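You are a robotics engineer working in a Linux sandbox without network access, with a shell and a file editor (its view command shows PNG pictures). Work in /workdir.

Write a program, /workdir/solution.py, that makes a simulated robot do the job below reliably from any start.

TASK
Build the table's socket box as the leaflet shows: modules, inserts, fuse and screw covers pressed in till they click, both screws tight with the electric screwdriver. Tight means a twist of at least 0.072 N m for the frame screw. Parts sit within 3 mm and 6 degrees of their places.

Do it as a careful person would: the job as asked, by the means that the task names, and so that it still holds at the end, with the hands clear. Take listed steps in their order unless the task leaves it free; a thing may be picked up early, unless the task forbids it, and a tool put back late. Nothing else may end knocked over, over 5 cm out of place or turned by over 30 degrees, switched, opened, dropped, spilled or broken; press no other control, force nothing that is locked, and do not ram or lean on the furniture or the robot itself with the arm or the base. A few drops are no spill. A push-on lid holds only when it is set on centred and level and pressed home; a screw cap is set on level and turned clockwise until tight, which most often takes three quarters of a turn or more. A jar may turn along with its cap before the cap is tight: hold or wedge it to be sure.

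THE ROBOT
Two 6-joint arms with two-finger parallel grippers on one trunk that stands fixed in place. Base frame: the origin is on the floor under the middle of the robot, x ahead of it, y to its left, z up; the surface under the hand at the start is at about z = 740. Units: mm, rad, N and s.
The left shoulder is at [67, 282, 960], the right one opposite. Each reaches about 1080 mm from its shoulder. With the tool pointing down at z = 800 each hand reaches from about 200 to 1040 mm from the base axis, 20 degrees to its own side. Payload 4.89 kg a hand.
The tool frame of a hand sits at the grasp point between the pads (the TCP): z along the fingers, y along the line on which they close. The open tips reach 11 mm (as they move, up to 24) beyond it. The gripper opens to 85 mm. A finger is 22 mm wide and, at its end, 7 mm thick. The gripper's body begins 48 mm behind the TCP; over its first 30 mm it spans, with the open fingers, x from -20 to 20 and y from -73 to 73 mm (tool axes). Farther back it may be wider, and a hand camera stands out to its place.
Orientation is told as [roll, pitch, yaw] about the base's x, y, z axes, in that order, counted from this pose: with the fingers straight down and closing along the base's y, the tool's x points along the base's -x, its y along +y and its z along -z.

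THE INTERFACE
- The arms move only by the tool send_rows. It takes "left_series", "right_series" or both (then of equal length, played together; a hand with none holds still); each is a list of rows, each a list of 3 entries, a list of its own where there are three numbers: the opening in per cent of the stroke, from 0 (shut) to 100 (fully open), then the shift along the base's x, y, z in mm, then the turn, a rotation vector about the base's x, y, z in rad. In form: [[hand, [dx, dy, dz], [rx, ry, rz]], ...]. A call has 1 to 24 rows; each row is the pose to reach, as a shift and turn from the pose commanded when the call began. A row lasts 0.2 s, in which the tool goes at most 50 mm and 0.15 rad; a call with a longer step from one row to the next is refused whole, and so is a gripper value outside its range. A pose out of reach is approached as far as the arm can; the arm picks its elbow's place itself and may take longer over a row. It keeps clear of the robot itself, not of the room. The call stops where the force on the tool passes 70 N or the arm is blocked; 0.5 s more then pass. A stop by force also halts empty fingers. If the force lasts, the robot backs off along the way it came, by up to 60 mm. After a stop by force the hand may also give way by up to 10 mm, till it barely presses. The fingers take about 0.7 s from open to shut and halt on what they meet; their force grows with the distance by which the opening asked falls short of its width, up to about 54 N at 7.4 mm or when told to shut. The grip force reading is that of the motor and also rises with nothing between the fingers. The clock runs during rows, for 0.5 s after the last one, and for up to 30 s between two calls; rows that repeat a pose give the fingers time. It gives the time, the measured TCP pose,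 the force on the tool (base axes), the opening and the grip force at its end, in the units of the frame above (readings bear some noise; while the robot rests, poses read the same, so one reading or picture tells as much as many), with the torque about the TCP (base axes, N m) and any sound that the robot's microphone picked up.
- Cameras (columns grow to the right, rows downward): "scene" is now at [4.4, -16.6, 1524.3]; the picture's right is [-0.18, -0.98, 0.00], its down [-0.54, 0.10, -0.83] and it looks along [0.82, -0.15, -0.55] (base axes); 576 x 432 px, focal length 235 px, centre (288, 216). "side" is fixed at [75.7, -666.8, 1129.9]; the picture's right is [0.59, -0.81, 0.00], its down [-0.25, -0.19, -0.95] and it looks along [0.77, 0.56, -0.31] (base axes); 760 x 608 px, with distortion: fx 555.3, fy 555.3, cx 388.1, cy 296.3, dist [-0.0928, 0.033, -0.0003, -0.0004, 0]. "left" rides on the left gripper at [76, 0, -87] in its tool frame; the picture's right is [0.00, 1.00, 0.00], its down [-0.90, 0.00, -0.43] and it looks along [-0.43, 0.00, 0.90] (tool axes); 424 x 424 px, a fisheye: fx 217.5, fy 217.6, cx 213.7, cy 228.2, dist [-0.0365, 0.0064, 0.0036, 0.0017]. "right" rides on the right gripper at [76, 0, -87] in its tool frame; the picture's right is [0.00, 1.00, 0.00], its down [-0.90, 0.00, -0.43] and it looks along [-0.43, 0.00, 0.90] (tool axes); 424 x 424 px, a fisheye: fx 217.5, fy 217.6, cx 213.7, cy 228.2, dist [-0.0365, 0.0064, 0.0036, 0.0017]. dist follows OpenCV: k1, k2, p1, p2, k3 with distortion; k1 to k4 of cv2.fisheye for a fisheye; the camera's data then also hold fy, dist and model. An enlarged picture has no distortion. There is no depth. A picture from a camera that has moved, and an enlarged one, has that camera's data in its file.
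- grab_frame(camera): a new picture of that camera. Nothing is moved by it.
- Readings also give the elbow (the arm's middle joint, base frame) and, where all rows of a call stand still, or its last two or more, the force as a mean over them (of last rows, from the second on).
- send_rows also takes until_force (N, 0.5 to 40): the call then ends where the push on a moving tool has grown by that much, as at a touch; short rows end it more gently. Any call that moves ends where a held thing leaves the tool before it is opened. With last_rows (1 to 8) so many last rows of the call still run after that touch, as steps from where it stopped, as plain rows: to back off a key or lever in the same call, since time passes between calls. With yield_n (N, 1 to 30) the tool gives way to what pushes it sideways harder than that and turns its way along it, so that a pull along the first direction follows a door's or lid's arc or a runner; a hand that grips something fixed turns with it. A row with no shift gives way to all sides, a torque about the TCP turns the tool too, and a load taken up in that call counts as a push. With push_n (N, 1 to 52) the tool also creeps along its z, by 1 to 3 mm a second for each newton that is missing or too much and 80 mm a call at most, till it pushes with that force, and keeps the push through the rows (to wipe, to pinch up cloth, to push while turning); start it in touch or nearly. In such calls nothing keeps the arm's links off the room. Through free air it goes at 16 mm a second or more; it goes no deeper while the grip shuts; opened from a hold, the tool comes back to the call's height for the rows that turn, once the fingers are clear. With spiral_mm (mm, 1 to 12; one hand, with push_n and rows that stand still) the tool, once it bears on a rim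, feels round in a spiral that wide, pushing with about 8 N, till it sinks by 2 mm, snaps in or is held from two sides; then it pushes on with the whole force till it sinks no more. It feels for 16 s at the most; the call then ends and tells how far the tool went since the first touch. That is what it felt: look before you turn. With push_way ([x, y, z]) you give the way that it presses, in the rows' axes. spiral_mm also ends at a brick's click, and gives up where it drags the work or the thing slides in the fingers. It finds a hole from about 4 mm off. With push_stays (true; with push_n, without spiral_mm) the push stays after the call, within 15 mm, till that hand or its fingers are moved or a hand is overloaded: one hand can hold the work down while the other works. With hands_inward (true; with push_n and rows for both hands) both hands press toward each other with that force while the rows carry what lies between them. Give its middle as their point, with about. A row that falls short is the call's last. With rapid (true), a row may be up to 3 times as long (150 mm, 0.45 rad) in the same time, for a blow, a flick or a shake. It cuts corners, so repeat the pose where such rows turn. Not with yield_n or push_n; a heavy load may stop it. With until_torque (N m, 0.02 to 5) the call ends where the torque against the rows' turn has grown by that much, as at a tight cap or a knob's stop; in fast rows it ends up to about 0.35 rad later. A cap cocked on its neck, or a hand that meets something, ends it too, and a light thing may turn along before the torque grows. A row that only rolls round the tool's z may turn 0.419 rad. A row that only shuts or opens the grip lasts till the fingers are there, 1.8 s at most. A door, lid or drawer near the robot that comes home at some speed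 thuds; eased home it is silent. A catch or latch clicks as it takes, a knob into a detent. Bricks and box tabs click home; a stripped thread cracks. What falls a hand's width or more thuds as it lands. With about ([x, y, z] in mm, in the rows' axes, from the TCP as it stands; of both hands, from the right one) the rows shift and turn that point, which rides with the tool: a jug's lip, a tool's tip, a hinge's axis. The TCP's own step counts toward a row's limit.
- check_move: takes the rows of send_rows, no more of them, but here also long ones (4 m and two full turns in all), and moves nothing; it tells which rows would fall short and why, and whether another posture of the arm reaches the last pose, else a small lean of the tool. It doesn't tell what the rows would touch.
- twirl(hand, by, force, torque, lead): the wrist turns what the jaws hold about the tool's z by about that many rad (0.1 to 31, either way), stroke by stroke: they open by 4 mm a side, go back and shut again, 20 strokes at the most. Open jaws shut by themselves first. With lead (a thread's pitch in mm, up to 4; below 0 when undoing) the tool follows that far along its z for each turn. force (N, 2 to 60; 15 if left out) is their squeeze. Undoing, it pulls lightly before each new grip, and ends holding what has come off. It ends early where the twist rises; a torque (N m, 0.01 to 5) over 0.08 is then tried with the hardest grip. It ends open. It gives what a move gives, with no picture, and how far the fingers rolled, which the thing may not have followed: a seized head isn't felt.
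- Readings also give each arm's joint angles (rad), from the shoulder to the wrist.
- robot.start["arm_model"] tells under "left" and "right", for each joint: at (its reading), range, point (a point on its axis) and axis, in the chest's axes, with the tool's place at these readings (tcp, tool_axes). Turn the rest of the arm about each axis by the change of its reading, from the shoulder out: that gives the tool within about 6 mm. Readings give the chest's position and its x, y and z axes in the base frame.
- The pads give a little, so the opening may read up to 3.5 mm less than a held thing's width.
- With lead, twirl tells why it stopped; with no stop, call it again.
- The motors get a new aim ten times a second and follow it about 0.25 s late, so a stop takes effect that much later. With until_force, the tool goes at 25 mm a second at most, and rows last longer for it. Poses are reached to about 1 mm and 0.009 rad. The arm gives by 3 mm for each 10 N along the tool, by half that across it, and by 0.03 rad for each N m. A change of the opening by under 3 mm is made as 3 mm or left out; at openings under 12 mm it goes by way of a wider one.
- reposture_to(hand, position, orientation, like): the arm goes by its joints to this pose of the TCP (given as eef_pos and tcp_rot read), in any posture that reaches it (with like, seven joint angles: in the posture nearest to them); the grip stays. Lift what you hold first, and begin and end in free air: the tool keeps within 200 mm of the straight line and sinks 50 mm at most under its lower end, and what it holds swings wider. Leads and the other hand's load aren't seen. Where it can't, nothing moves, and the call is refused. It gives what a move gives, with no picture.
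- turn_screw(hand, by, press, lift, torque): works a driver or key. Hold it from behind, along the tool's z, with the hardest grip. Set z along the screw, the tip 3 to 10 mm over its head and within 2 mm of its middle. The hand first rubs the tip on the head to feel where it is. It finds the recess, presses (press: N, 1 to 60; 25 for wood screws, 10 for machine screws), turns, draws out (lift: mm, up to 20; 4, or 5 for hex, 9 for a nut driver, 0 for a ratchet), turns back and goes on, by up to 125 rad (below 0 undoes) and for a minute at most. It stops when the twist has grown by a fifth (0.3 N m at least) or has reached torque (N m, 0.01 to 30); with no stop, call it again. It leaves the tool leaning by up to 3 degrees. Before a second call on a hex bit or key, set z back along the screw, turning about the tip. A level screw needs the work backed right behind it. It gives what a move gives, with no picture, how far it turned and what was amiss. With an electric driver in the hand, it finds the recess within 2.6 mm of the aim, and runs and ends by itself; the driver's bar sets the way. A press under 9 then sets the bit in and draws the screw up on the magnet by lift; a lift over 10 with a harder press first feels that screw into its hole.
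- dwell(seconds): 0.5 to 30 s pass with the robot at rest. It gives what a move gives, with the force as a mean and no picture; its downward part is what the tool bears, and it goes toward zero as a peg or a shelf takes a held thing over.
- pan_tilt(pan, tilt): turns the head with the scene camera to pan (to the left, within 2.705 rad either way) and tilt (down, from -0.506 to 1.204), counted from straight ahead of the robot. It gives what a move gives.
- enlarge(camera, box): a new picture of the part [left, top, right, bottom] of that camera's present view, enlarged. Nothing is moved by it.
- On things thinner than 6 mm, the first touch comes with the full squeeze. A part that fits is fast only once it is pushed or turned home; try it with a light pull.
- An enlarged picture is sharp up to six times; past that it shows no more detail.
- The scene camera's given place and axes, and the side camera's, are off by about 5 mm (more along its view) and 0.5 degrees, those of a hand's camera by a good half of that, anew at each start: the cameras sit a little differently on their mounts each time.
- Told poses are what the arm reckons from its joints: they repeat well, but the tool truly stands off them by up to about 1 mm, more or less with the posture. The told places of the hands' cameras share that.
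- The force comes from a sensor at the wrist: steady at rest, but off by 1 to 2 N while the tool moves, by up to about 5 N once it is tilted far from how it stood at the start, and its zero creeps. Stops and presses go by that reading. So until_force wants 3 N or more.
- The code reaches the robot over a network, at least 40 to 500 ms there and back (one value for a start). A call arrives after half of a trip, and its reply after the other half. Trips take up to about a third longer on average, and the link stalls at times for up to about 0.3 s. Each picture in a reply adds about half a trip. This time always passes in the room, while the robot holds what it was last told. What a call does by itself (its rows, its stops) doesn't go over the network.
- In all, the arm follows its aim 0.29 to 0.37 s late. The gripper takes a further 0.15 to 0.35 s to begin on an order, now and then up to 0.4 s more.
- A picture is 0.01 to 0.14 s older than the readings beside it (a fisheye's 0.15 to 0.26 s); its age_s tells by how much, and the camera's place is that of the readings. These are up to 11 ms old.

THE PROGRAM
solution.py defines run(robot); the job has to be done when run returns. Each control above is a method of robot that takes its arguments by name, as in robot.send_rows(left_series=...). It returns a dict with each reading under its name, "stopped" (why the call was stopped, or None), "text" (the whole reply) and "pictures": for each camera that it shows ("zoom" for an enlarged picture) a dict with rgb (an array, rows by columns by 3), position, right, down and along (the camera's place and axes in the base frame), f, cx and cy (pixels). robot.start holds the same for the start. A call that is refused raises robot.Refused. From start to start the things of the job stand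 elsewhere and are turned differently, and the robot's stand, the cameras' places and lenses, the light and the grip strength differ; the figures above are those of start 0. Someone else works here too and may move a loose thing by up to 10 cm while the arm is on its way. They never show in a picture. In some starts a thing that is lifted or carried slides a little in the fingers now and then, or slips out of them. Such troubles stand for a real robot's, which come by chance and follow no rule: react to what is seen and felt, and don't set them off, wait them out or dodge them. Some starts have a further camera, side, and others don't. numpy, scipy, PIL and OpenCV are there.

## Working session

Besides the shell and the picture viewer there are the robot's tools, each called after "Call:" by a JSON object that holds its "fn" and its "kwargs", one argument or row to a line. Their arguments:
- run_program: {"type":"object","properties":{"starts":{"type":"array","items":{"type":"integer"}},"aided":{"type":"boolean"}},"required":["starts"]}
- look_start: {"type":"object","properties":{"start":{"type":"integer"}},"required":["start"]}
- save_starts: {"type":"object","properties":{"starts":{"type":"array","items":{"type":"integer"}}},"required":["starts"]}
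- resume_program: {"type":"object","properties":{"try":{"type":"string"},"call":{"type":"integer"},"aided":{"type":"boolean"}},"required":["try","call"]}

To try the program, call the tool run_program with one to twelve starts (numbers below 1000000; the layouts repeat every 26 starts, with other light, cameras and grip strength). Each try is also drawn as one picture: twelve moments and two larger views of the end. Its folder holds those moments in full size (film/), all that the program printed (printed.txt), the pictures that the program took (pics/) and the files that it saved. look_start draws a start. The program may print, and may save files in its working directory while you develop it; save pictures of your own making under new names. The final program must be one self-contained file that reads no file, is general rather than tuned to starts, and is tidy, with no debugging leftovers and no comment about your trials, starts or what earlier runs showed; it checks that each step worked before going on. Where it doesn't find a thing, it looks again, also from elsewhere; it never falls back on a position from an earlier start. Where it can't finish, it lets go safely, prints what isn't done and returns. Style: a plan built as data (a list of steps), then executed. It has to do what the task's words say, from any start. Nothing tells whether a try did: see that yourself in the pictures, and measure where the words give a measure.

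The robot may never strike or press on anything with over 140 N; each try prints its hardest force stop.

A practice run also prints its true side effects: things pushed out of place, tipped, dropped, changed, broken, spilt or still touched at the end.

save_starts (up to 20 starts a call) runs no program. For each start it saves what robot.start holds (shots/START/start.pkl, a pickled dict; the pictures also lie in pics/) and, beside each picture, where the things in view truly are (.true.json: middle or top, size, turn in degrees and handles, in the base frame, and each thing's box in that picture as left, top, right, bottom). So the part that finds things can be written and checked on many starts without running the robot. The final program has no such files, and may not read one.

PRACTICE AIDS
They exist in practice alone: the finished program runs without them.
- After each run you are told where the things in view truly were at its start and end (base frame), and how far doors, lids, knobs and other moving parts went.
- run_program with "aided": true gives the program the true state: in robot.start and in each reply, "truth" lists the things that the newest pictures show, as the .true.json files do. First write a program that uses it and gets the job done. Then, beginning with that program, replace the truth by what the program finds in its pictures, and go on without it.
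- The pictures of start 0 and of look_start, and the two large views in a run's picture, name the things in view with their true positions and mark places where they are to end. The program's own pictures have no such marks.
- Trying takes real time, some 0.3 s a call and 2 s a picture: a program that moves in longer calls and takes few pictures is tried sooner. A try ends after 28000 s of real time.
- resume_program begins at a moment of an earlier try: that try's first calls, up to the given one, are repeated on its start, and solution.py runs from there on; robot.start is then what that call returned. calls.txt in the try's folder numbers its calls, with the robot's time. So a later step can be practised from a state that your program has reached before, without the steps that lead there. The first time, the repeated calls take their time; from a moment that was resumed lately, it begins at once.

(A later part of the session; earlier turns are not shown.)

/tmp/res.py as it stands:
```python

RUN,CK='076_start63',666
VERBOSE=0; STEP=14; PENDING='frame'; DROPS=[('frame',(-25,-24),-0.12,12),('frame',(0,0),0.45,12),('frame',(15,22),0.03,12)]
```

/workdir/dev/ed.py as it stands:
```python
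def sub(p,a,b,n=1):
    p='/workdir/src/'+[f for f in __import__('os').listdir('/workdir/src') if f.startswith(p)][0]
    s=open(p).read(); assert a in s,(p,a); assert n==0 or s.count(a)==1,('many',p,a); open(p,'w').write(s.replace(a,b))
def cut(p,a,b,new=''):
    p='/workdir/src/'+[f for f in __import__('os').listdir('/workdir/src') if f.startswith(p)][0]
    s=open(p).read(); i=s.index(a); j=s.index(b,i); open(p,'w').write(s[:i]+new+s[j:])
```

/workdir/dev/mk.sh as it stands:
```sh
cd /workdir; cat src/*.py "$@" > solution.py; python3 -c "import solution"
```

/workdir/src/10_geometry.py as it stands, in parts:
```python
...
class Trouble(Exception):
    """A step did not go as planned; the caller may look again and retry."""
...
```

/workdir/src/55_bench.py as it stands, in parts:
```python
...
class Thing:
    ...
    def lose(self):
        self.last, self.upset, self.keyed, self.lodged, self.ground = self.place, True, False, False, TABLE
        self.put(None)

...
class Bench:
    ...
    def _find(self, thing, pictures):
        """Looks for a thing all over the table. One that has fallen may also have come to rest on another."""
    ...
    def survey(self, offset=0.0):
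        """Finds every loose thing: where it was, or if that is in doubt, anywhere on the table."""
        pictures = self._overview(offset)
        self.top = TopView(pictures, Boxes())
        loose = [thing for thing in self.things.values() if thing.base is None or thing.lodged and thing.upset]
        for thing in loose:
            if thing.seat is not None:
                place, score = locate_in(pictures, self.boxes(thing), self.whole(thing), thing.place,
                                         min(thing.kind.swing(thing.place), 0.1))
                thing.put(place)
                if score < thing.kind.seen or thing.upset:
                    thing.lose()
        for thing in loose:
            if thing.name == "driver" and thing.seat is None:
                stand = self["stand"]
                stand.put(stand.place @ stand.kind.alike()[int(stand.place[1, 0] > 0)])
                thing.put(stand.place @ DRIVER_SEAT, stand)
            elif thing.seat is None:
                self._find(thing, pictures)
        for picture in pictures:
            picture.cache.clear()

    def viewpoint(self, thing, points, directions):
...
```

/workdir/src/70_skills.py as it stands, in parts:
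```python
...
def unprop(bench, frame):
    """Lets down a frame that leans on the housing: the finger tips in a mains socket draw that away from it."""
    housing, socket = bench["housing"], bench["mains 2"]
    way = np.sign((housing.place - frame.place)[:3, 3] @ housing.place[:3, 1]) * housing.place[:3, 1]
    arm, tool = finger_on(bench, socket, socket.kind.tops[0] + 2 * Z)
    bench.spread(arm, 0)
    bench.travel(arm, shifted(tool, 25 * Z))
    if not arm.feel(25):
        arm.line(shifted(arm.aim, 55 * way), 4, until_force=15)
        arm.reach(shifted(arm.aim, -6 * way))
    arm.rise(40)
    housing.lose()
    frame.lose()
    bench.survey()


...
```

```bash
cd /workdir; cat src/80_plan*; cat dev/r3.py; cat dev/res.sh; cat dev/r2.py
```

```text
# ----------------------------------------------------------------------------
# The plan
# ----------------------------------------------------------------------------

@dataclass
class Step:
    """One step of the job: a skill, the thing that it works on, and where on which other thing that belongs."""
    skill: callable
    thing: str
    base: str = None
    seat: np.ndarray = None

    def __str__(self):
        return f"{self.skill.__name__.replace('_', ' ')} the {self.thing}"

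    def perform(self, bench):
        self.skill(bench, bench[self.thing], *([bench[self.base], self.seat] if self.base else []))


PLAN = [
    Step(choose_place, "housing"),
    Step(fit_in, "inlet", "housing", pose((-SLOT_X, 0, 7), turn(math.pi * Z))),
    Step(fit_in, "grommet", "housing", pose((SLOT_X, 0, 7))),
    Step(fit_in, "switch", "housing", pose((BAYS[0], 0, 10))),
    Step(fit_in, "mains 1", "housing", pose((BAYS[1], 0, 10))),
    Step(fit_in, "mains 2", "housing", pose((BAYS[2], 0, 10))),
    Step(fit_in, "charger", "housing", pose((BAYS[3], 0, 10))),
    Step(fit_carrier, "grey carrier", "housing", pose((BAYS[4], 0, 10))),
    Step(fit_carrier, "beige carrier", "housing", pose((BAYS[5], 0, 10))),
    Step(fit_in, "fuse", "switch", pose((FUSE_X, 0, 14))),
    Step(fit_in, "blue insert", "grey carrier", pose((-POCKET_X, 0, 12))),
    Step(fit_in, "yellow insert", "grey carrier", pose((POCKET_X, 0, 12))),
    Step(fit_in, "purple insert", "beige carrier", pose((-POCKET_X, 0, 12))),
    Step(fit_in, "green insert", "beige carrier", pose((POCKET_X, 0, 12))),
    Step(fit_in, "frame", "housing", pose((0, 0, 25.5))),
    Step(put_in, "screw 1", "frame", pose((-SCREW_X, 0, THREAD - 0.3))),
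    Step(put_in, "screw 2", "frame", pose((SCREW_X, 0, THREAD - 0.3))),
    Step(tighten, "screw 1", "frame", pose((-SCREW_X, 0, -0.3))),
    Step(tighten, "screw 2", "frame", pose((SCREW_X, 0, -0.3))),
    Step(put_in, "driver", "stand", DRIVER_SEAT),
    Step(fit_in, "cover 1", "frame", pose((-SCREW_X, 0, 10.5))),
    Step(fit_in, "cover 2", "frame", pose((SCREW_X, 0, 10.5))),
]
OFFSETS = (0, 0, 60, -60, 30, -30)     # from how far aside the table is looked over, at each attempt


def carry_out(bench, step):
    """Does the step; after a trouble, with emptied hands and a new look at the table, it tries again."""
    for attempt, offset in enumerate(OFFSETS):
        try:
            if attempt or bench.top is None:
                for arm in bench.arms.values():
                    empty_hand(bench, arm)
                bench.survey(offset)
            step.perform(bench)
            return True
        except Trouble as trouble:
            print(f"{step}: {trouble}")
    return False


def withdraw(bench, arm):
    """Takes the hand away, empty. What can't be put in a proper place is lowered till it bears, and let go there."""
    with suppress(Trouble):
        empty_hand(bench, arm)
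    with suppress(Trouble):
        if arm.held:
            arm.feel(arm.tool[2, 3] - TABLE, 3)
            let_go(bench, arm)
        bench.park(arm)


def run(robot):
    bench, steps = Bench(robot), list(PLAN)
    while steps and carry_out(bench, steps[0]):
        steps.pop(0)
    for arm in bench.arms.values():
        withdraw(bench, arm)
    print("Not done: " + "; ".join(map(str, steps)) if steps else "The socket box is built.")
def drop(b, name, spot, yaw, height):
    """dev only: lets a part fall over the housing"""
    t=b[name]; h=b['housing']
    for k in range(3):
        try:
            if k:
                for a in b.arms.values(): empty_hand(b,a)
                b.survey()
            axes=turn(yaw*Z)@(t.kind.rests[0])
            arm,seat=fetch(b,t,pose((*spot,32+t.kind.height(axes)+height),axes),h)
            b.travel(arm,h.place@seat@inverse(t.seat))
            arm.grip(arm.opening+14); arm.held=None; t.lose(); arm.rise(40)
            note(f'DROP {name} {t.last[:3,3].round()}',0); return
        except Trouble as e: print('drop',e)
def recover(b,name):
    t=b[name]
    for k in range(4):
        try:
            for a in b.arms.values(): empty_hand(b,a)
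            b.survey((0,0,60,-60)[k])
            note(f'  state {t.seat is not None and t.place[:3,3].round()} ground {t.ground} lodged {t.lodged}',0)
            if t.lodged or t.ground>TABLE:
                t.upset|=t.lodged
                arm,seat=fetch(b,t,PLAN[STEP].seat@pose((0,0,20)),b[PLAN[STEP].base]); 
                set_down(b,arm,nearest_stop(b,arm))
            b.inspect(t)
            print('recovered',name,t.place[:3,3].round()); return True
        except Trouble as e: print('recover',e)
def run(robot):
    b=restore(robot,RUN,CK)
    for d in DROPS:
        checkpoint(b,f'drop {d}')
        drop(b,*d)
        checkpoint(b,f'dropped {d}')
        if not recover(b,d[0]): break
    for arm in b.arms.values(): withdraw(b, arm)
    checkpoint(b,'end')
def run(robot):
    b=restore(robot,RUN,CK)
    if 'PENDING' in globals() and not recover(b,PENDING): return
    for d in DROPS:
        checkpoint(b,f'drop {d}')
        drop(b,*d)
        checkpoint(b,f'dropped {d}')
        if not recover(b,d[0]): break
    for arm in b.arms.values(): withdraw(b, arm)
    checkpoint(b,'end')
# usage: res.sh file RUN CK [extra python]
cd /workdir; (echo; echo "RUN,CK='$2',$3"; echo "$4") > /tmp/res.py; sh dev/mk.sh $1 /tmp/res.py
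VERBOSE=1
def run(robot):
    b=restore(robot,RUN,CK) if RUN else Bench(Counting(robot))
    if 'FIX' in globals(): exec(FIX)
    for k,st in list(enumerate(PLAN))[FROM:UPTO]:
        if b.top is not None: checkpoint(b,f'{k} {st}')
        if not carry_out(b,st): print('FAILED at',k,st); break
    else: print('ALL DONE')
    for arm in b.arms.values():
        withdraw(b, arm)
    checkpoint(b,'end')
```

```bash
cd /workdir; sed -n '/^class TopView/,$p' src/40_vision.py
```

```text
class TopView:
    """The table as seen from above, put together from several pictures."""
    CELL = 2.0
    ORIGIN, CELLS = np.array([480.0, -760.0]), (380, 760)

    def __init__(self, pictures, known):
        self.pictures, self.known = pictures, known
        self.clear = [self._clear(picture) for picture in pictures]
        self.bare = self.colour("table", TABLE) > 0.5
        _, patches = cv2.connectedComponents(cv2.morphologyEx(np.uint8(self.bare), cv2.MORPH_OPEN, np.ones((11, 11))))
        largest = np.bincount(patches.ravel(), patches.ravel() > 0).argmax()
        self.on_table = cv2.fillConvexPoly(np.zeros(self.CELLS, np.uint8),
                                           cv2.convexHull(cv2.findNonZero(np.uint8(patches == largest))), 1)

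    def inland(self, points):
        """How far these points lie from the table's edge."""
        depth = cv2.distanceTransform(np.pad(self.on_table[1:-1, 1:-1], 1), cv2.DIST_L2, 3) * self.CELL
        return look_up(depth[None], 0, ((points[..., :2] - self.ORIGIN) / self.CELL)[..., ::-1])

    def _clear(self, picture):
        """The pixels that show neither the hand nor a thing that is known already."""
        clear = np.ones(picture.rgb.shape[:2], np.float32)
        for corners in (self.known.grown(2) + hand_boxes(picture.opening).moved(picture.tool)).corners():
            if ((corners - picture.eye) @ picture.place[:3, 2]).min() > 5:
                cv2.fillConvexPoly(clear, cv2.convexHull(np.int32(picture.project(corners))), 0)
        return clear

    def colour(self, name, level):
        """For each cell, how well it has this colour in the pictures that show it."""
        to_base = np.array([[0, self.CELL, self.ORIGIN[0]], [self.CELL, 0, self.ORIGIN[1]], [0, 0, level]])
        total = np.zeros(self.CELLS + (2,), np.float32)
        for picture, clear in zip(self.pictures, self.clear):
            lens = np.array([[picture.f, 0, picture.centre[0]], [0, picture.f, picture.centre[1]], Z])
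            warp = lens @ picture.place[:3, :3].T @ (to_base - np.outer(picture.eye, Z))
            layers = cv2.GaussianBlur(np.dstack([colour_map(picture, name) * clear, clear]), (0, 0),
                                      0.4 * self.CELL * picture.f / (picture.eye[2] - level))
            ahead = warp[2, 0] * np.arange(self.CELLS[1]) + warp[2, 1] * np.arange(self.CELLS[0])[:, None]
            total += (ahead + warp[2, 2] > 0)[..., None] * cv2.warpPerspective(
                layers, warp, self.CELLS[::-1], flags=cv2.INTER_LINEAR | cv2.WARP_INVERSE_MAP)
        return total[..., 0] / np.maximum(total[..., 1], 0.5)

    def candidates(self, kind, shape, ground):
        """The poses at which the table shows a patch of the shape's main colour and its form, and how well."""
        rest = kind.rests[0]
        points, normals, height = shape.spots[:, :3], shape.spots[:, 3:], kind.height(rest)
        shown = (normals @ rest[2] > 0.3) & ~shape.boxes.grown(-0.2).hide(points + 0.4 * normals, 1e5 * rest[2])
        name = Counter(shape.colours[shown]).most_common(1)[0][0]
        spots = points[shown & (shape.colours == name)] @ rest.T
        colour = self.colour(name, ground + height + spots[:, 2].mean())
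        size, moat = np.linalg.norm(spots[:, :2], axis=1).max(), 2 + 2 * shape.spacing + 0.3 * height
        half = math.ceil((size + moat + 8) / self.CELL)
        best, headings = np.zeros(self.CELLS, np.float32), np.zeros(self.CELLS)
        for angle in np.arange(0, math.tau, min(8 / size, 0.5)):
            inner = np.zeros((2 * half + 1,) * 2, np.float32)
            np.add.at(inner, tuple(np.int32(np.rint((spots @ turn(angle * Z).T)[:, :2] / self.CELL) + half).T), 1)
            away = cv2.distanceTransform(np.uint8(inner == 0), cv2.DIST_L2, 3) * self.CELL
            outer = (away > moat) & (away < moat + 8)
            match = cv2.filter2D(colour, -1, inner / inner.sum() - 0.7 * outer / outer.sum(),
                                 borderType=cv2.BORDER_CONSTANT)
            headings[match > best] = angle
            best = np.maximum(best, match)
        if height < 6:      # what is so low has bare table all round it
            ring = cv2.circle(np.zeros((17, 17), np.float32), (8, 8), 8, 1)
            best *= cv2.filter2D(np.float32(self.bare), -1, ring / ring.sum())
        best *= cv2.erode(self.on_table, np.ones((5, 25)), borderValue=0) | (size > 100)
        for _ in range(3):
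            cell = np.unravel_index(best.argmax(), best.shape)
            if best[cell] < 0.15:
                return
            spot = [*(self.ORIGIN + self.CELL * np.array(cell)), ground + height]
            yield pose(spot, turn(headings[cell] * Z) @ rest), best[cell]
            cv2.circle(best, (int(cell[1]), int(cell[0])), int(min(size, 30) / self.CELL + 4), 0, -1)

    def find(self, kind, shape, rests, ground=TABLE):
        """The best match for this shape in the pictures: its pose and its score."""
        best, most = (None, 0.0), 0.0
        for found, match in self.candidates(kind, shape, ground):
            for guess in kind.laid(found, rests, ground) if match > most else ():
                place, score = locate_in(self.pictures, self.known, shape, guess, kind.swing(guess))
                apart = shape.size > 100 or self.known.distance(point_of(place, shape.middle)) > 2
                if score * match > most and score > kind.seen and apart:
                    best, most = (place, score), score * match
        return best

    def find_askew(self, kind, near):
        """The best match near this pose for a long, thin thing that leans on another or lies on it: its pose and support."""
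        def places(guesses):
            x, y, lift, yaw, pitch, roll = guesses[..., None]
            axes = turn(yaw * Z) @ kind.rested(near)[:3, :3] @ turn(pitch * Y) @ turn(roll * X)
            lowest = (axes[:, 2] @ shape.boxes.corners().reshape(-1, 3).T).min(1, keepdims=True)
            return pose((near[0, 3] + x) * X + (near[1, 3] + y) * Y + (TABLE - lowest + lift.clip(0)) * Z, axes)

        def misfits(guesses):
            points, total, count = apply(places(guesses), inner), 0, 0.2
            for picture, likeness in maps:
                pixels = picture.project(points)
                total, count = total + picture.inside(pixels) * look_up(likeness[None], 0, pixels), count + picture.inside(pixels)
            return -(total / count).mean(1)

        shape, maps, fits = kind.shape, [], []
        inner = shape.boxes.grown(-2.2).points(14)[::3]
        for picture, clear in zip(self.pictures, self.clear):
            colour = np.float32(colour_map(picture, shape.colours[-1]))
            close = np.exp(-cv2.distanceTransform(np.uint8(colour * clear < 0.5), cv2.DIST_L2, 3) / 10)
            if picture.inside(picture.project(near[:3, 3]), -250):
                maps.append((picture, np.where(clear, (close + colour) / 2, np.maximum(0.3, 0.8 * colour))))
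        sights = [(View(picture, self.known), shape) for picture, _ in maps]
        for roll in (0, 0, 0.5, -0.5, 0.85, -0.85, 1.1, -1.1):
            bounds = [(-110, 110), (-130, 130), (-50, 60), (-0.7, 0.7), (-0.2, 0.2), (roll - 0.2, roll + 0.2)]
            best = differential_evolution(misfits, bounds, popsize=40, maxiter=120, tol=0.001, polish=False,
                                          vectorized=True, updating="deferred", seed=len(fits)).x
            fits.append(fit(sights, places(best[:, None])[0], firmness(Z, 10, 0.1, 10, 0.2), (10, 8, 6, 4, 3, 2, 2)))
        return max(fits, key=lambda found: found[1])


def calibrate(arm):
    """Finds where the hand's camera truly sits, by the open fingers in its picture."""
    picture = arm.photo(point_of(arm.tool, (0, 0, 0)), 62)
    mount = picture.place = inverse(picture.tool) @ picture.place
    view = View(picture)
    view.blockers = Boxes()
    sights = [(view, finger_shape())]
    fingers = search(sights, [pose()], grid([X, Y, Z], 10, 0.9), 0.9)
    fingers, support = fit(sights, fingers, firmness(Z, 3, 0.004, 3, 0.004), expected=pose())
    if support > 0.8:
        arm.camera_fix = inverse(arm.mount) @ inverse(fingers) @ mount
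    return support > 0.8
```

```bash
cd /workdir; sh dev/res.sh dev/r3.py 076_start63 666 "VERBOSE=0; STEP=14; PENDING='frame'; DROPS=[('frame',(-25,-24),-0.12,12),('frame',(0,0),0.45,12)]"; ls runs | tail -5
```

```text
075_start95
075_start96
075_start97
076_start63
077_start63
```

Call:
{"fn": "resume_program", "kwargs": {
  "try": "runs/076_start63",
  "call": 666,
  "aided": true
}}

```text
start 63: the program crashed; ended at 1352 s after 37 calls; force stops 0; side effects: none; picture: runs/078_start63/film.png
truly, at the start (base frame, mm): socket box housing middle [831.0, 51.0, 760.0], turned -92.0 degrees; power inlet middle [995.0, -2.0, 753.0], turned -53.0 degrees; cable grommet middle [662.0, -221.0, 753.0], turned 67.0 degrees; trim frame middle [675.0, 171.0, 745.0], turned 89.0 degrees; switch module middle [965.0, 292.0, 763.0], turned 137.0 degrees; mains module middle [834.0, 276.0, 762.0], turned 95.0 degrees; mains module middle [998.0, 188.0, 762.0], turned 70.0 degrees; charger module middle [927.0, 488.0, 762.0], turned -50.0 degrees; grey jack carrier middle [739.0, 447.0, 762.0], turned -51.0 degrees; beige jack carrier middle [851.0, 367.0, 762.0], turned -85.0 degrees; blue network insert middle [822.0, -369.0, 747.0], turned 34.0 degrees; yellow network insert middle [922.0, -121.0, 747.0], turned -80.0 degrees; purple video insert middle [772.0, -269.0, 747.0], turned 21.0 degrees; green audio insert middle [722.0, -71.0, 747.0], turned -39.0 degrees; fuse carrier middle [744.0, -329.0, 746.0], turned -92.0 degrees; frame screw middle [627.0, -117.0, 744.0], turned -164.0 degrees
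truly, at the end (base frame, mm): socket box housing middle [866.0, 49.0, 760.0], turned -102.0 degrees; power inlet middle [902.0, 219.0, 767.0], turned 78.0 degrees; cable grommet middle [829.0, -120.0, 767.0], turned -103.0 degrees; trim frame middle [784.0, 37.0, 745.0], turned -97.0 degrees; switch module middle [892.0, 169.0, 771.0], turned -102.0 degrees; mains module middle [871.0, 73.0, 770.0], turned 78.0 degrees; mains module middle [881.0, 121.0, 770.0], turned 78.0 degrees; charger module middle [861.0, 25.0, 770.0], turned -102.0 degrees; grey jack carrier middle [850.0, -23.0, 770.0], turned -102.0 degrees; beige jack carrier middle [840.0, -71.0, 770.0], turned -102.0 degrees; blue network insert middle [852.0, -12.0, 782.0], turned 78.0 degrees; yellow network insert middle [848.0, -33.0, 782.0], turned 77.0 degrees; purple video insert middle [842.0, -60.0, 782.0], turned 78.0 degrees; green audio insert middle [838.0, -81.0, 782.0], turned -103.0 degrees; fuse carrier middle [890.0, 158.0, 784.0], turned -163.0 degrees; frame screw middle [627.0, -118.0, 743.0], turned -107.0 degrees
  state [791.  38. 768.] ground 740.0 lodged True
Traceback (most recent call last):
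  File "solution.py", line 2687, in run
    if 'PENDING' in globals() and not recover(b,PENDING): return
                                      ~~~~~~~^^^^^^^^^^^
  File "solution.py", line 2671, in recover
    arm,seat=fetch(b,t,PLAN[STEP].seat@pose((0,0,20)),b[PLAN[STEP].base]);
             ~~~~~^^^^^^^^^^^^^^^^^^^^^^^^^^^^^^^^^^^^^^^^^^^^^^^^^^^^^^^
  File "solution.py", line 2191, in fetch
    unprop(bench, thing)
    ~~~~~~^^^^^^^^^^^^^^
  File "solution.py", line 2173, in unprop
    frame.lose()
    ~~~~~~~~~~^^
  File "solution.py", line 1547, in lose
    self.last, self.upset, self.keyed, self.lodged, self.ground = self.place, True, False, False, TABLE
                                                                  ^^^^^^^^^^
  File "solution.py", line 1530, in place
    return self.seat if self.base is None else self.base.place @ self.seat
                                               ~~~~~~~~~~~~~~~~^~~~~~~~~~~
ValueError: matmul: Input operand 0 does not have enough dimensions (has 0, gufunc core with signature (n?,k),(k,m?)->(n?,m?) requires 1)
```

```bash
cd /workdir; python3 - <<'E'
exec(open('/workdir/dev/ed.py').read())
sub('70','''    housing.lose()
    frame.lose()
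    bench.survey()''','''    frame.lose()
    housing.lose()
    bench.survey()''')
sub('55','''            elif thing.seat is None:
                self._find(thing, pictures)
''','''            elif thing.seat is None:
                self._find(thing, pictures)
            if thing.seat is None and thing.name in ("stand", "housing"):
                raise Trouble(f"the {thing.name} is not in sight")
''')
E
sh dev/res.sh dev/r3.py 076_start63 666 "VERBOSE=0; STEP=14; PENDING='frame'; DROPS=[('frame',(0,0),0.45,12)]"
```

```text
(no output)
```

Call:
{"fn": "resume_program", "kwargs": {
  "try": "runs/076_start63",
  "call": 666,
  "aided": true
}}

```text
start 63: the program ran to its end; ended at 1686 s after 230 calls; force stops 0; side effects: none; picture: runs/079_start63/film.png
truly, at the start (base frame, mm): socket box housing middle [831.0, 51.0, 760.0], turned -92.0 degrees; power inlet middle [995.0, -2.0, 753.0], turned -53.0 degrees; cable grommet middle [662.0, -221.0, 753.0], turned 67.0 degrees; trim frame middle [675.0, 171.0, 745.0], turned 89.0 degrees; switch module middle [965.0, 292.0, 763.0], turned 137.0 degrees; mains module middle [834.0, 276.0, 762.0], turned 95.0 degrees; mains module middle [998.0, 188.0, 762.0], turned 70.0 degrees; charger module middle [927.0, 488.0, 762.0], turned -50.0 degrees; grey jack carrier middle [739.0, 447.0, 762.0], turned -51.0 degrees; beige jack carrier middle [851.0, 367.0, 762.0], turned -85.0 degrees; blue network insert middle [822.0, -369.0, 747.0], turned 34.0 degrees; yellow network insert middle [922.0, -121.0, 747.0], turned -80.0 degrees; purple video insert middle [772.0, -269.0, 747.0], turned 21.0 degrees; green audio insert middle [722.0, -71.0, 747.0], turned -39.0 degrees;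 fuse carrier middle [744.0, -329.0, 746.0], turned -92.0 degrees; frame screw middle [627.0, -117.0, 744.0], turned -164.0 degrees
truly, at the end (base frame, mm): socket box housing middle [870.0, 49.0, 760.0], turned -102.0 degrees; power inlet middle [906.0, 218.0, 767.0], turned 78.0 degrees; cable grommet middle [834.0, -120.0, 767.0], turned -102.0 degrees; trim frame middle [798.0, 152.0, 745.0], turned 75.0 degrees; switch module middle [896.0, 169.0, 771.0], turned -102.0 degrees; mains module middle [875.0, 73.0, 770.0], turned 78.0 degrees; mains module middle [886.0, 121.0, 770.0], turned 78.0 degrees; charger module middle [865.0, 25.0, 770.0], turned -102.0 degrees; grey jack carrier middle [855.0, -23.0, 770.0], turned -102.0 degrees; beige jack carrier middle [844.0, -71.0, 770.0], turned -102.0 degrees; blue network insert middle [857.0, -13.0, 782.0], turned 78.0 degrees; yellow network insert middle [852.0, -33.0, 782.0], turned 77.0 degrees; purple video insert middle [847.0, -61.0, 782.0], turned 78.0 degrees; green audio insert middle [842.0, -81.0, 782.0], turned -103.0 degrees; fuse carrier middle [894.0, 158.0, 784.0], turned -163.0 degrees; frame screw middle [627.0, -118.0, 743.0], turned -107.0 degrees
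  state [791.  38. 768.] ground 740.0 lodged True
recovered frame [750. 216. 746.]
DROP frame [869.  49. 810.]
  state [872.  47. 797.] ground 740.0 lodged True
recovered frame [798. 152. 746.]
```

```bash
cd /workdir; cat dev/head.txt src/10_geometry.py src/20_robot.py src/50_motion.py; cat dev/final.py
```

```text
"""Builds the table's socket box as its leaflet shows.

The hands' cameras look the table over, and a model of each part is laid over the pictures to
find it. Each part is then taken, turned over on the table if need be, lined up over its place
by sight, put in by feel and pressed till it clicks. The screws are driven till the electric
driver's clutch clicks. The steps are listed in PLAN, at the end of the file; a step that goes
wrong is tried again after a new look at the table.
"""

import itertools
import math
from collections import Counter
from contextlib import suppress
from dataclasses import dataclass, field
from functools import lru_cache

import cv2
import numpy as np
from scipy.optimize import differential_evolution
from scipy.spatial.transform import Rotation

cv2.setNumThreads(1)

# ----------------------------------------------------------------------------
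# Geometry: poses are 4 x 4 matrices in the base frame, in mm and rad
# ----------------------------------------------------------------------------

X, Y, Z = np.eye(3)
TABLE = 740.0


class Trouble(Exception):
    """A step did not go as planned; the caller may look again and retry."""


def unit(v):
    v = np.asarray(v, float)
    return v / np.maximum(np.linalg.norm(v, axis=-1, keepdims=True), 1e-12)


def turn(vector):
    return Rotation.from_rotvec(np.asarray(vector, float)).as_matrix()


def turn_vector(matrix):
    return Rotation.from_matrix(matrix).as_rotvec()


def pose(position=(0, 0, 0), axes=None):
    position = np.asarray(position, float)
    axes = np.eye(3) if axes is None else np.asarray(axes, float)
    out = np.zeros(np.broadcast_shapes(position.shape[:-1], axes.shape[:-2]) + (4, 4))
    out[..., :3, :3], out[..., :3, 3], out[..., 3, 3] = axes, position, 1
    return out


def inverse(t):
    back = np.swapaxes(t[..., :3, :3], -1, -2)
    return pose(-(back @ t[..., :3, 3:])[..., 0], back)


def apply(t, points):
    return np.asarray(points, float) @ np.swapaxes(t[..., :3, :3], -1, -2) + t[..., None, :3, 3]


def point_of(t, point):
    return t[..., :3, :3] @ np.asarray(point, float) + t[..., :3, 3]


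def shifted(t, shift):
    return pose(t[..., :3, 3] + shift, t[..., :3, :3])


def twisted(t, twist, pivot):
    """The pose t, turned about the pivot and shifted; twist = (shift, turn)."""
    spin = turn(twist[3:])
    return pose(spin @ (t[:3, 3] - pivot) + pivot + twist[:3], spin @ t[:3, :3])


def between(a, b, share):
    """The pose that lies this share of the way from a to b."""
    twist = np.concatenate([b[:3, 3] - a[:3, 3], turn_vector(b[:3, :3] @ a[:3, :3].T)])
    return twisted(a, share * twist, a[:3, 3])


def gap(a, b):
    """Distance and angle between two poses."""
    return (np.linalg.norm(a[:3, 3] - b[:3, 3]),
            np.linalg.norm(turn_vector(a[:3, :3] @ b[:3, :3].T)))


def heading(angle):
    return np.stack([np.cos(angle), np.sin(angle), np.zeros_like(angle)], -1)


def tool_axes(closing, pointing):
    """Tool axes from the fingers' closing line and the way they point."""
    closing, pointing = np.broadcast_arrays(unit(closing), unit(pointing))
    return np.stack([np.cross(closing, pointing), closing, pointing], -1)


DOWN = tool_axes(Y, -Z)


# ----------------------------------------------------------------------------
# The robot: kinematics, body, motion and cameras
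# ----------------------------------------------------------------------------

SIDES = {"right": 1.0, "left": -1.0}
ARM_BASE = np.array([60.0, -420.0, 960.0])      # of the right arm; the left is its mirror image
UPPER_ARM, FOREARM, SIDE_STEP, WRIST_LINK, TOOL_LENGTH = 425.0, 392.0, 134.0, 100.0, 242.0
MAX_STRETCH, MAX_ROLL = 808.0, 2.95
STROKE, PAD_HALF = 85.0, 11.0


def tip_length(opening):
    """How far the finger tips reach beyond the TCP at this opening."""
    return math.sqrt(57.15 ** 2 - (opening / 2 - 5.5) ** 2) - 32.3


class Posture:
    """The arm's posture for one or many tool poses, elbow up and wrist ahead."""

    def __init__(self, side, tools):
        flip = np.array([1, SIDES[side], 1])
        pointing, back = tools[..., :3, 2] * flip, tools[..., :3, 0] * flip
        wrist = tools[..., :3, 3] * flip - TOOL_LENGTH * pointing - ARM_BASE
        radius = np.maximum(np.hypot(wrist[..., 0], wrist[..., 1]), SIDE_STEP + 1)
        swing = np.arctan2(wrist[..., 1], wrist[..., 0]) - np.arcsin(SIDE_STEP / radius)
        ahead, inward = heading(swing), heading(swing + math.pi / 2)
        link = unit(np.cross(pointing, inward))
        knuckle = wrist - WRIST_LINK * link
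        out, up = (knuckle * ahead).sum(-1), knuckle[..., 2]
        self.stretch = np.hypot(out, up)
        cosine = (UPPER_ARM ** 2 + self.stretch ** 2 - FOREARM ** 2) / (2 * UPPER_ARM * self.stretch)
        lift = np.arctan2(up, out) + np.arccos(np.clip(cosine, -1, 1))
        elbow = UPPER_ARM * (np.cos(lift)[..., None] * ahead + np.sin(lift)[..., None] * Z)
        self.roll = np.arctan2(-(back * np.cross(pointing, link)).sum(-1), -(back * link).sum(-1))
        pitch = np.arctan2(link[..., 2], (link * ahead).sum(-1))
        self.ok = ((self.stretch < MAX_STRETCH) & (out > 180) & (np.abs(self.roll) < MAX_ROLL)
                   & (np.abs((pointing * inward).sum(-1)) < 0.9) & (pitch > -1.1) & (pitch < 1.5))
        forearm_end = knuckle - SIDE_STEP * inward
        joints = [wrist, wrist - 30 * pointing, wrist - 50 * link, knuckle + 25 * inward,
                  knuckle - 20 * inward, knuckle - 75 * inward]
        joints += [forearm_end + (elbow - forearm_end) * k for k in (0, 0.12, 0.24, 0.36, 0.5)]
        self.centres = (np.stack(joints, -2) + ARM_BASE) * flip
        self.radii = np.array([45, 45, 45, 50, 50, 55, 77, 55, 50, 50, 50.0])


def rolled_tools(side, positions, pointings, rolls):
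    """Tool poses from their places, the way they point and the last joint's angle."""
    pointings = unit(pointings)
    tools = pose(positions, tool_axes(np.cross(pointings, X + 0.3 * Z), pointings))
    extra = (rolls - Posture(side, tools).roll) * SIDES[side]
    return tools @ pose(axes=turn(extra[..., None] * Z))


@lru_cache(None)
def hand_balls(opening):
    """The gripper as balls (x, y, z, radius) in the tool frame; the first 28 are the pads."""
    half, tip, balls = opening / 2, tip_length(opening), []
    for sign in (-1, 1):
        for y in (half + 1.5, half + 5.5):
            balls += [(x, sign * y, tip - 1.5, 1.5) for x in (-9.9, 0, 9.9)]
            balls += [(x, sign * y, tip - z, 1.5) for x in (-9.9, 9.9) for z in (10, 20)]
    crank = 0.56 - math.asin((half - 5.5) / 57.15)
    coupler = np.linspace((half + 25.5, tip - 51), (30.6 + 31.8 * math.cos(crank), 31.8 * math.sin(crank) - 83.3), 5)
    for sign in (-1, 1):
        balls += [(x, sign * (half + 8), tip - z, 5) for x in (-5, 5) for z in (11, 21, 31)]
        balls += [(x, sign * (half + 7.5), tip - 44.5, 8) for x in (-13, 0, 13)]
        balls += [(x, sign * y, z, 10) for x in (-7, 7) for y, z in coupler]
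    balls += [(0, 0, -72, 24), (0, -24, -80, 22), (0, 24, -80, 22), (-42, 0, -98, 21)]
    balls += [(0, 0, z, 42) for z in (-128, -160, -195)]
    balls += [(82, 0, -98, 23), (52, 0, -113, 12)]
    return np.array(balls, float)


@dataclass
class Picture:
    """An undistorted picture; `place` is the camera's pose (x right, y down, z along)."""
    rgb: np.ndarray
    place: np.ndarray
    f: float
    centre: np.ndarray
    tool: np.ndarray = None         # the pose and opening of the hand that took it
    opening: float = STROKE
    table: np.ndarray = None        # the table's colour as this camera sees it
    cache: dict = field(default_factory=dict)

    @property
    def eye(self):
        return self.place[:3, 3]

    def project(self, points):
        local = (np.asarray(points, float) - self.eye) @ self.place[:3, :3]
        return self.f * local[..., :2] / np.maximum(local[..., 2:], 1.0) + self.centre

    def inside(self, pixels, border=3):
        size = np.array(self.rgb.shape[1::-1])
        return ((pixels >= border) & (pixels < size - 1 - border)).all(-1)

    def scale(self, point):
        """Pixels to the millimetre at this point."""
        return self.f / max((point - self.eye) @ self.place[:3, 2], 1.0)


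def ask(robot, control, **arguments):
    try:
        return getattr(robot, control)(**arguments)
    except robot.Refused as refusal:
        raise Trouble(f"{control} was refused ({refusal})") from None


def camera_place(data):
    axes = np.stack([data["right"], data["down"], data["along"]], 1)
    return pose(data["position"], Rotation.from_matrix(axes).as_matrix())


class Arm:
    """One arm, with its gripper and its camera."""

    def __init__(self, robot, side):
        self.robot, self.side = robot, side
        self.lens = robot.start["pictures"][side]
        self.asked_opening = STROKE
        self.heard = ""
        self._read(robot.start)
        self.aim, self.readings = self.tool, 1
        self.mount = inverse(self.tool) @ camera_place(self.lens)
        self.camera_fix = np.eye(4)         # from the told to the true place of the camera
        self.table = None                   # the table's colour as this camera sees it
        self.held = None                    # the thing between the fingers

    @property
    def place(self):
        return self.tool

    def _read(self, reply):
        get = lambda name: reply[f"{self.side}_{name}"]
        self.tool = pose(get("eef_pos"), Rotation.from_euler("xyz", get("tcp_rot")).as_matrix() @ DOWN)
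        self.force, self.torque = np.array(get("wrist_force")), np.array(get("wrist_torque"))
        self.opening = get("grip_width")
        self.stopped = reply["stopped"]
        self.text = reply["text"]  # dev
        self.heard += "".join(line for line in reply["text"].split("\n") if line.startswith("heard"))

    def send(self, tools, **options):
        """Plays these tool poses as rows; False if the call was stopped."""
        while len(tools):
            part, tools = tools[:20], tools[20:]
            rows = [[round(100 * self.asked_opening / STROKE, 2),
                     (t[:3, 3] - self.aim[:3, 3]).round(3).tolist(),
                     turn_vector(t[:3, :3] @ self.aim[:3, :3].T).round(5).tolist()] for t in part]
            self._read(ask(self.robot, "send_rows", **{f"{self.side}_series": rows}, **options))
            trace(self, part[-1], rows, options)
            # The commanded pose isn't told: the readings since the last stop are averaged for it.
            distance, angle = gap(part[-1], self.tool)
            lost = self.stopped or "push_n" in options or distance > 2.5 or angle > 0.03
            self.readings = 1 if lost else min(self.readings + 1, 6)
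            self.aim = between(part[-1], self.tool, 1 / self.readings)
            if self.stopped and (self.held or "left the tool" not in self.stopped):
                return False
            if self.stopped:        # the hand has only come clear of a thing, and goes on
                tools = [*part[np.argmin([np.dot(gap(t, self.tool), (1, 300)) for t in part]):], *tools]
        return True

    def line(self, goal, step=30.0, **options):
        """Moves straight to the goal, by rows of at most `step` mm."""
        distance, angle = gap(goal, self.aim)
        count = max(1, math.ceil(distance / step), math.ceil(angle / 0.12))
        return self.send([between(self.aim, goal, (k + 1) / count) for k in range(count)] + [goal], **options)

    def reach(self, goal, step=10.0):
        """Moves straight to the goal, also out of a push, in which the arm has given way."""
        for _ in range(10):
            if not self.line(goal, step):
                break
            if gap(goal, self.tool)[0] < 2.5:
                return
        raise Trouble(f"the {self.side} arm did not get through ({self.stopped})")

    def rise(self, height, step=10.0):
        self.reach(shifted(self.aim, height * Z), step)

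    def feel(self, depth, step=1.5, force=4.0):
        """Goes gently down by `depth` mm; True if it touched something on the way."""
        return not self.line(shifted(self.aim, -depth * Z), step, until_force=force)

    def touch(self, depth, step=1.5, force=3.0):
        """The tool's height where it meets something within `depth` mm, felt till that repeats; else None."""
        goal, lowest = shifted(self.aim, -depth * Z), np.inf
        while not self.line(goal, step, until_force=force) or self.tool[2, 3] > goal[2, 3] + 2.5:
            if self.tool[2, 3] > lowest - 0.5:
                return min(lowest, self.tool[2, 3])
            lowest, step = self.tool[2, 3], 0.6
        return None

    def push(self, force, rows=5, **options):
        """Presses straight down with this force."""
        self.send([self.aim] * rows, push_n=force, push_way=[0, 0, -1], **options)

    def grip(self, opening):
        """Opens or shuts the fingers, and gives the width that they come to."""
        self.asked_opening = float(np.clip(opening, 0, STROKE))
        self.send([self.aim])
        return self.opening

    def camera(self, tool):
        return tool @ self.mount @ self.camera_fix

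    def photo(self, point, radius):
        """An enlarged picture of the ball with this radius round the point."""
        local = point_of(inverse(self.camera(self.tool)), point)
        angle = math.atan2(math.hypot(*local[:2]), local[2])
        half = np.clip(self.lens["f"] * math.atan(radius / np.linalg.norm(local)), 36, 110)
        away = min(self.lens["f"] * angle * (1 - 0.035 * angle ** 2), 215 - 1.3 * half)
        spot = away * unit(local[:2]) + [self.lens["cx"], self.lens["cy"]]
        spot = np.clip(spot, half, np.array(self.lens["rgb"].shape[1::-1]) - half)
        box = [int(v) for v in (*(spot - half), *(spot + half))]
        data = ask(self.robot, "enlarge", camera=self.side, box=box)["pictures"]["zoom"]
        return Picture(np.asarray(data["rgb"]), self.camera(self.tool), data["f"],
                       np.array([data["cx"], data["cy"]]) - 0.5, self.tool, self.opening, self.table)


class Head:
    """The head's camera, which is never turned."""

    def __init__(self, robot):
        self.robot, lens = robot, robot.start["pictures"]["scene"]
        self.whole = Picture(np.asarray(lens["rgb"]), camera_place(lens), lens["f"], np.array([lens["cx"], lens["cy"]]))

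    def photo(self, point, arm):
        """An enlarged picture of what lies round the point, where this arm works."""
        half = np.array([44, 33])
        spot = np.clip(self.whole.project(point), half, self.whole.rgb.shape[1::-1] - half)
        box = [int(v) for v in (*(spot - half), *(spot + half))]
        data = ask(self.robot, "enlarge", camera="scene", box=box)["pictures"]["zoom"]
        rgb = np.asarray(data["rgb"])
        return Picture(rgb, camera_place(data), data["f"], np.array([data["cx"], data["cy"]]) - 0.5,
                       arm.tool, arm.opening, np.median(rgb[::4, ::4], (0, 1)) + 3)


# ----------------------------------------------------------------------------
# Moving clear of things
# ----------------------------------------------------------------------------

ROOM_HALF_WIDTH = 770.0


def balls_floor(tool, balls):
    """The height of the hand's lowest point."""
    return (apply(tool, balls[:, :3])[..., 2] - balls[:, 3]).min(-1)


def gaps(centres, radii, boxes):
    """For each set of balls, how near it comes to a box, to the table or to the room's sides."""
    if not centres.size:
        return np.zeros(centres.shape[:-2])
    nearest = np.minimum(centres[..., 2] - TABLE, ROOM_HALF_WIDTH - np.abs(centres[..., 1]))
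    limit = (nearest - radii).min(-1, keepdims=True).clip(0, 36) + radii
    return (np.minimum(nearest, boxes.near(centres, limit.max()).distance(centres, limit)) - radii).min(-1)


def clearance(side, tools, balls, boxes):
    """How near the arm comes to things at each tool pose; minus infinity where it doesn't reach."""
    posture = Posture(side, tools)
    out = np.full(len(tools), -np.inf)
    for some in np.array_split(np.flatnonzero(posture.ok), 1 + posture.ok.sum() // 3000):
        out[some] = np.minimum(gaps(apply(tools[some], balls[:, :3]), balls[:, 3], boxes),
                               gaps(posture.centres[some], posture.radii, boxes))
    return out


def strides(tools):
    """The shifts and the angles from each of these poses to the next."""
    turns = turn_vector(tools[1:, :3, :3] @ tools[:-1, :3, :3].swapaxes(1, 2))
    return np.diff(tools[:, :3, 3], axis=0), np.linalg.norm(turns, axis=1)


def lowered(side, tools, balls, boxes):
    """The same way, but no higher than it has to be: what falls from low down does not bounce far."""
    room, free = np.zeros(len(tools)), np.pad(np.ones(len(tools) - 2, bool), 1)
    for drop in range(5, 150, 5):
        free &= balls_floor(tools, balls) - drop > TABLE + 22
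        free[free] = clearance(side, shifted(tools[free], -drop * Z), balls, boxes) > 12
        room[free] = drop
    shifts, angles = strides(tools)
    along = np.pad(np.linalg.norm(shifts[:, :2], axis=1) + 60 * angles, (1, 0)).cumsum()
    heights = (tools[:, 2, 3] - room - 0.8 * np.abs(along[:, None] - along)).max(1)
    return shifted(tools, np.minimum(heights - tools[:, 2, 3], 0)[:, None] * Z)


def paced(side, tools, balls, boxes):
    """Rows along this way, which are shorter where things are near."""
    shifts, angles = strides(tools)
    pace = np.clip(1.2 * clearance(side, tools[1:], balls, boxes), 10, 42)
    time = np.pad(np.maximum(np.linalg.norm(shifts, axis=1) / pace, angles / 0.115), (1, 0)).cumsum()
    return tools[np.searchsorted(time, np.linspace(0, time[-1], math.ceil(time[-1]) + 1)[1:-1])]


def route(side, start, goal, balls, boxes, laden, vias):
    """Rows that lead to the goal clear of everything, and if they can, over the vias.

    A laden hand keeps low; an empty one keeps above things that may have been moved.
    """
    ends = np.stack([start, goal])
    rolls, room = Posture(side, ends).roll, clearance(side, ends, balls, boxes).clip((-40, -3), 12)
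    turning = abs(rolls[1] - rolls[0]) + np.linalg.norm(goal[:3, 2] - start[:3, 2])
    feet, rises = ends[:, :2, 3], (0, 12, 25, 45, 70, 110, 160, 230, 300)
    homeward = unit((ARM_BASE * [1, SIDES[side], 1] - ends[:, :3, 3]) * [1, 1, 0])
    pulls = [(0, 0)] + [pair for pull in (25, 70, 150, 260) for pair in ((pull, pull), (pull, 0), (0, pull))]
    detours = [(rise, [*lead, *vias, feet[1]]) for rise in rises[:5] for lead in ([], feet[:1]) if len(vias)]
    for veer in (0, 0.8, -0.8, 1.6, -1.6):
        ways = sorted(itertools.product(rises, pulls[veer != 0:]), key=lambda way: way[0] + 1.2 * max(way[1]))
        detours += [(rise, feet + np.array(pull)[:, None] * homeward @ turn(veer * Z)[:, :2]) for rise, pull in ways]
    for narrow, (rise, stations) in itertools.product((0, 60), detours):
        level = max(ends[:, 2, 3].min(), TABLE + 90 * (not laden)) + rise
        over = np.column_stack([stations, np.full(len(stations), level)])
        over[[0, -1], 2] = np.maximum(ends[:, 2, 3], level)
        corners = np.stack([start[:3, 3], *over, goal[:3, 3]])
        lengths = np.linalg.norm(np.diff(corners, axis=0), axis=1) + 1e-3
        lengths[1:-1] *= 1 + 120 * turning / lengths[1:-1].sum()
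        marks = np.concatenate([[0], lengths.cumsum()])
        along = np.linspace(0, marks[-1], int(marks[-1] / 4) + 2)
        share = np.interp(along, marks[[1, -2]], (0, 1))
        places = np.stack([np.interp(along, marks, column) for column in corners.T], 1)
        tools = rolled_tools(side, places, start[:3, 2] + share[:, None] * (goal[:3, 2] - start[:3, 2]),
                             rolls[0] + share * (rolls[1] - rolls[0]))
        widening = 0.15 * np.maximum(along - narrow, 0)
        wanted = np.minimum(np.minimum(room[0] + widening, room[1] + widening[::-1]), 12) - 1 - narrow / 60
        check = (along > 8) if not Posture(side, start).ok else along >= 0
        if all((clearance(side, tools[check][::k], balls, boxes) >= wanted[check][::k]).all() for k in (5, 1)):
            return [*paced(side, lowered(side, tools, balls, boxes) if laden else tools, balls, boxes), goal, goal]
    return None


@lru_cache(None)
def leanings():
    """Tool axes in every direction, upright or leaning about the fingers' closing line."""
    yaws, tilts = np.radians(np.arange(0, 360, 15)), np.radians(np.arange(-45, 61, 15))
    return (turn(yaws[:, None] * Z)[:, None] @ turn(tilts[:, None] * Y) @ DOWN).reshape(-1, 3, 3)
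import glob,re
text=''.join(open(f).read() for f in sorted(glob.glob('/workdir/src/*.py')) if '05_' not in f)
lines=[l for l in text.split('\n') if not re.match(r'\s*(note|trace)\(',l) and not l.endswith('# dev')]
open('/workdir/solution.py','w').write(open('/workdir/dev/head.txt').read()+'\n'.join(lines))
print(len(lines),'lines; longest',sorted(map(len,lines))[-12:])
```

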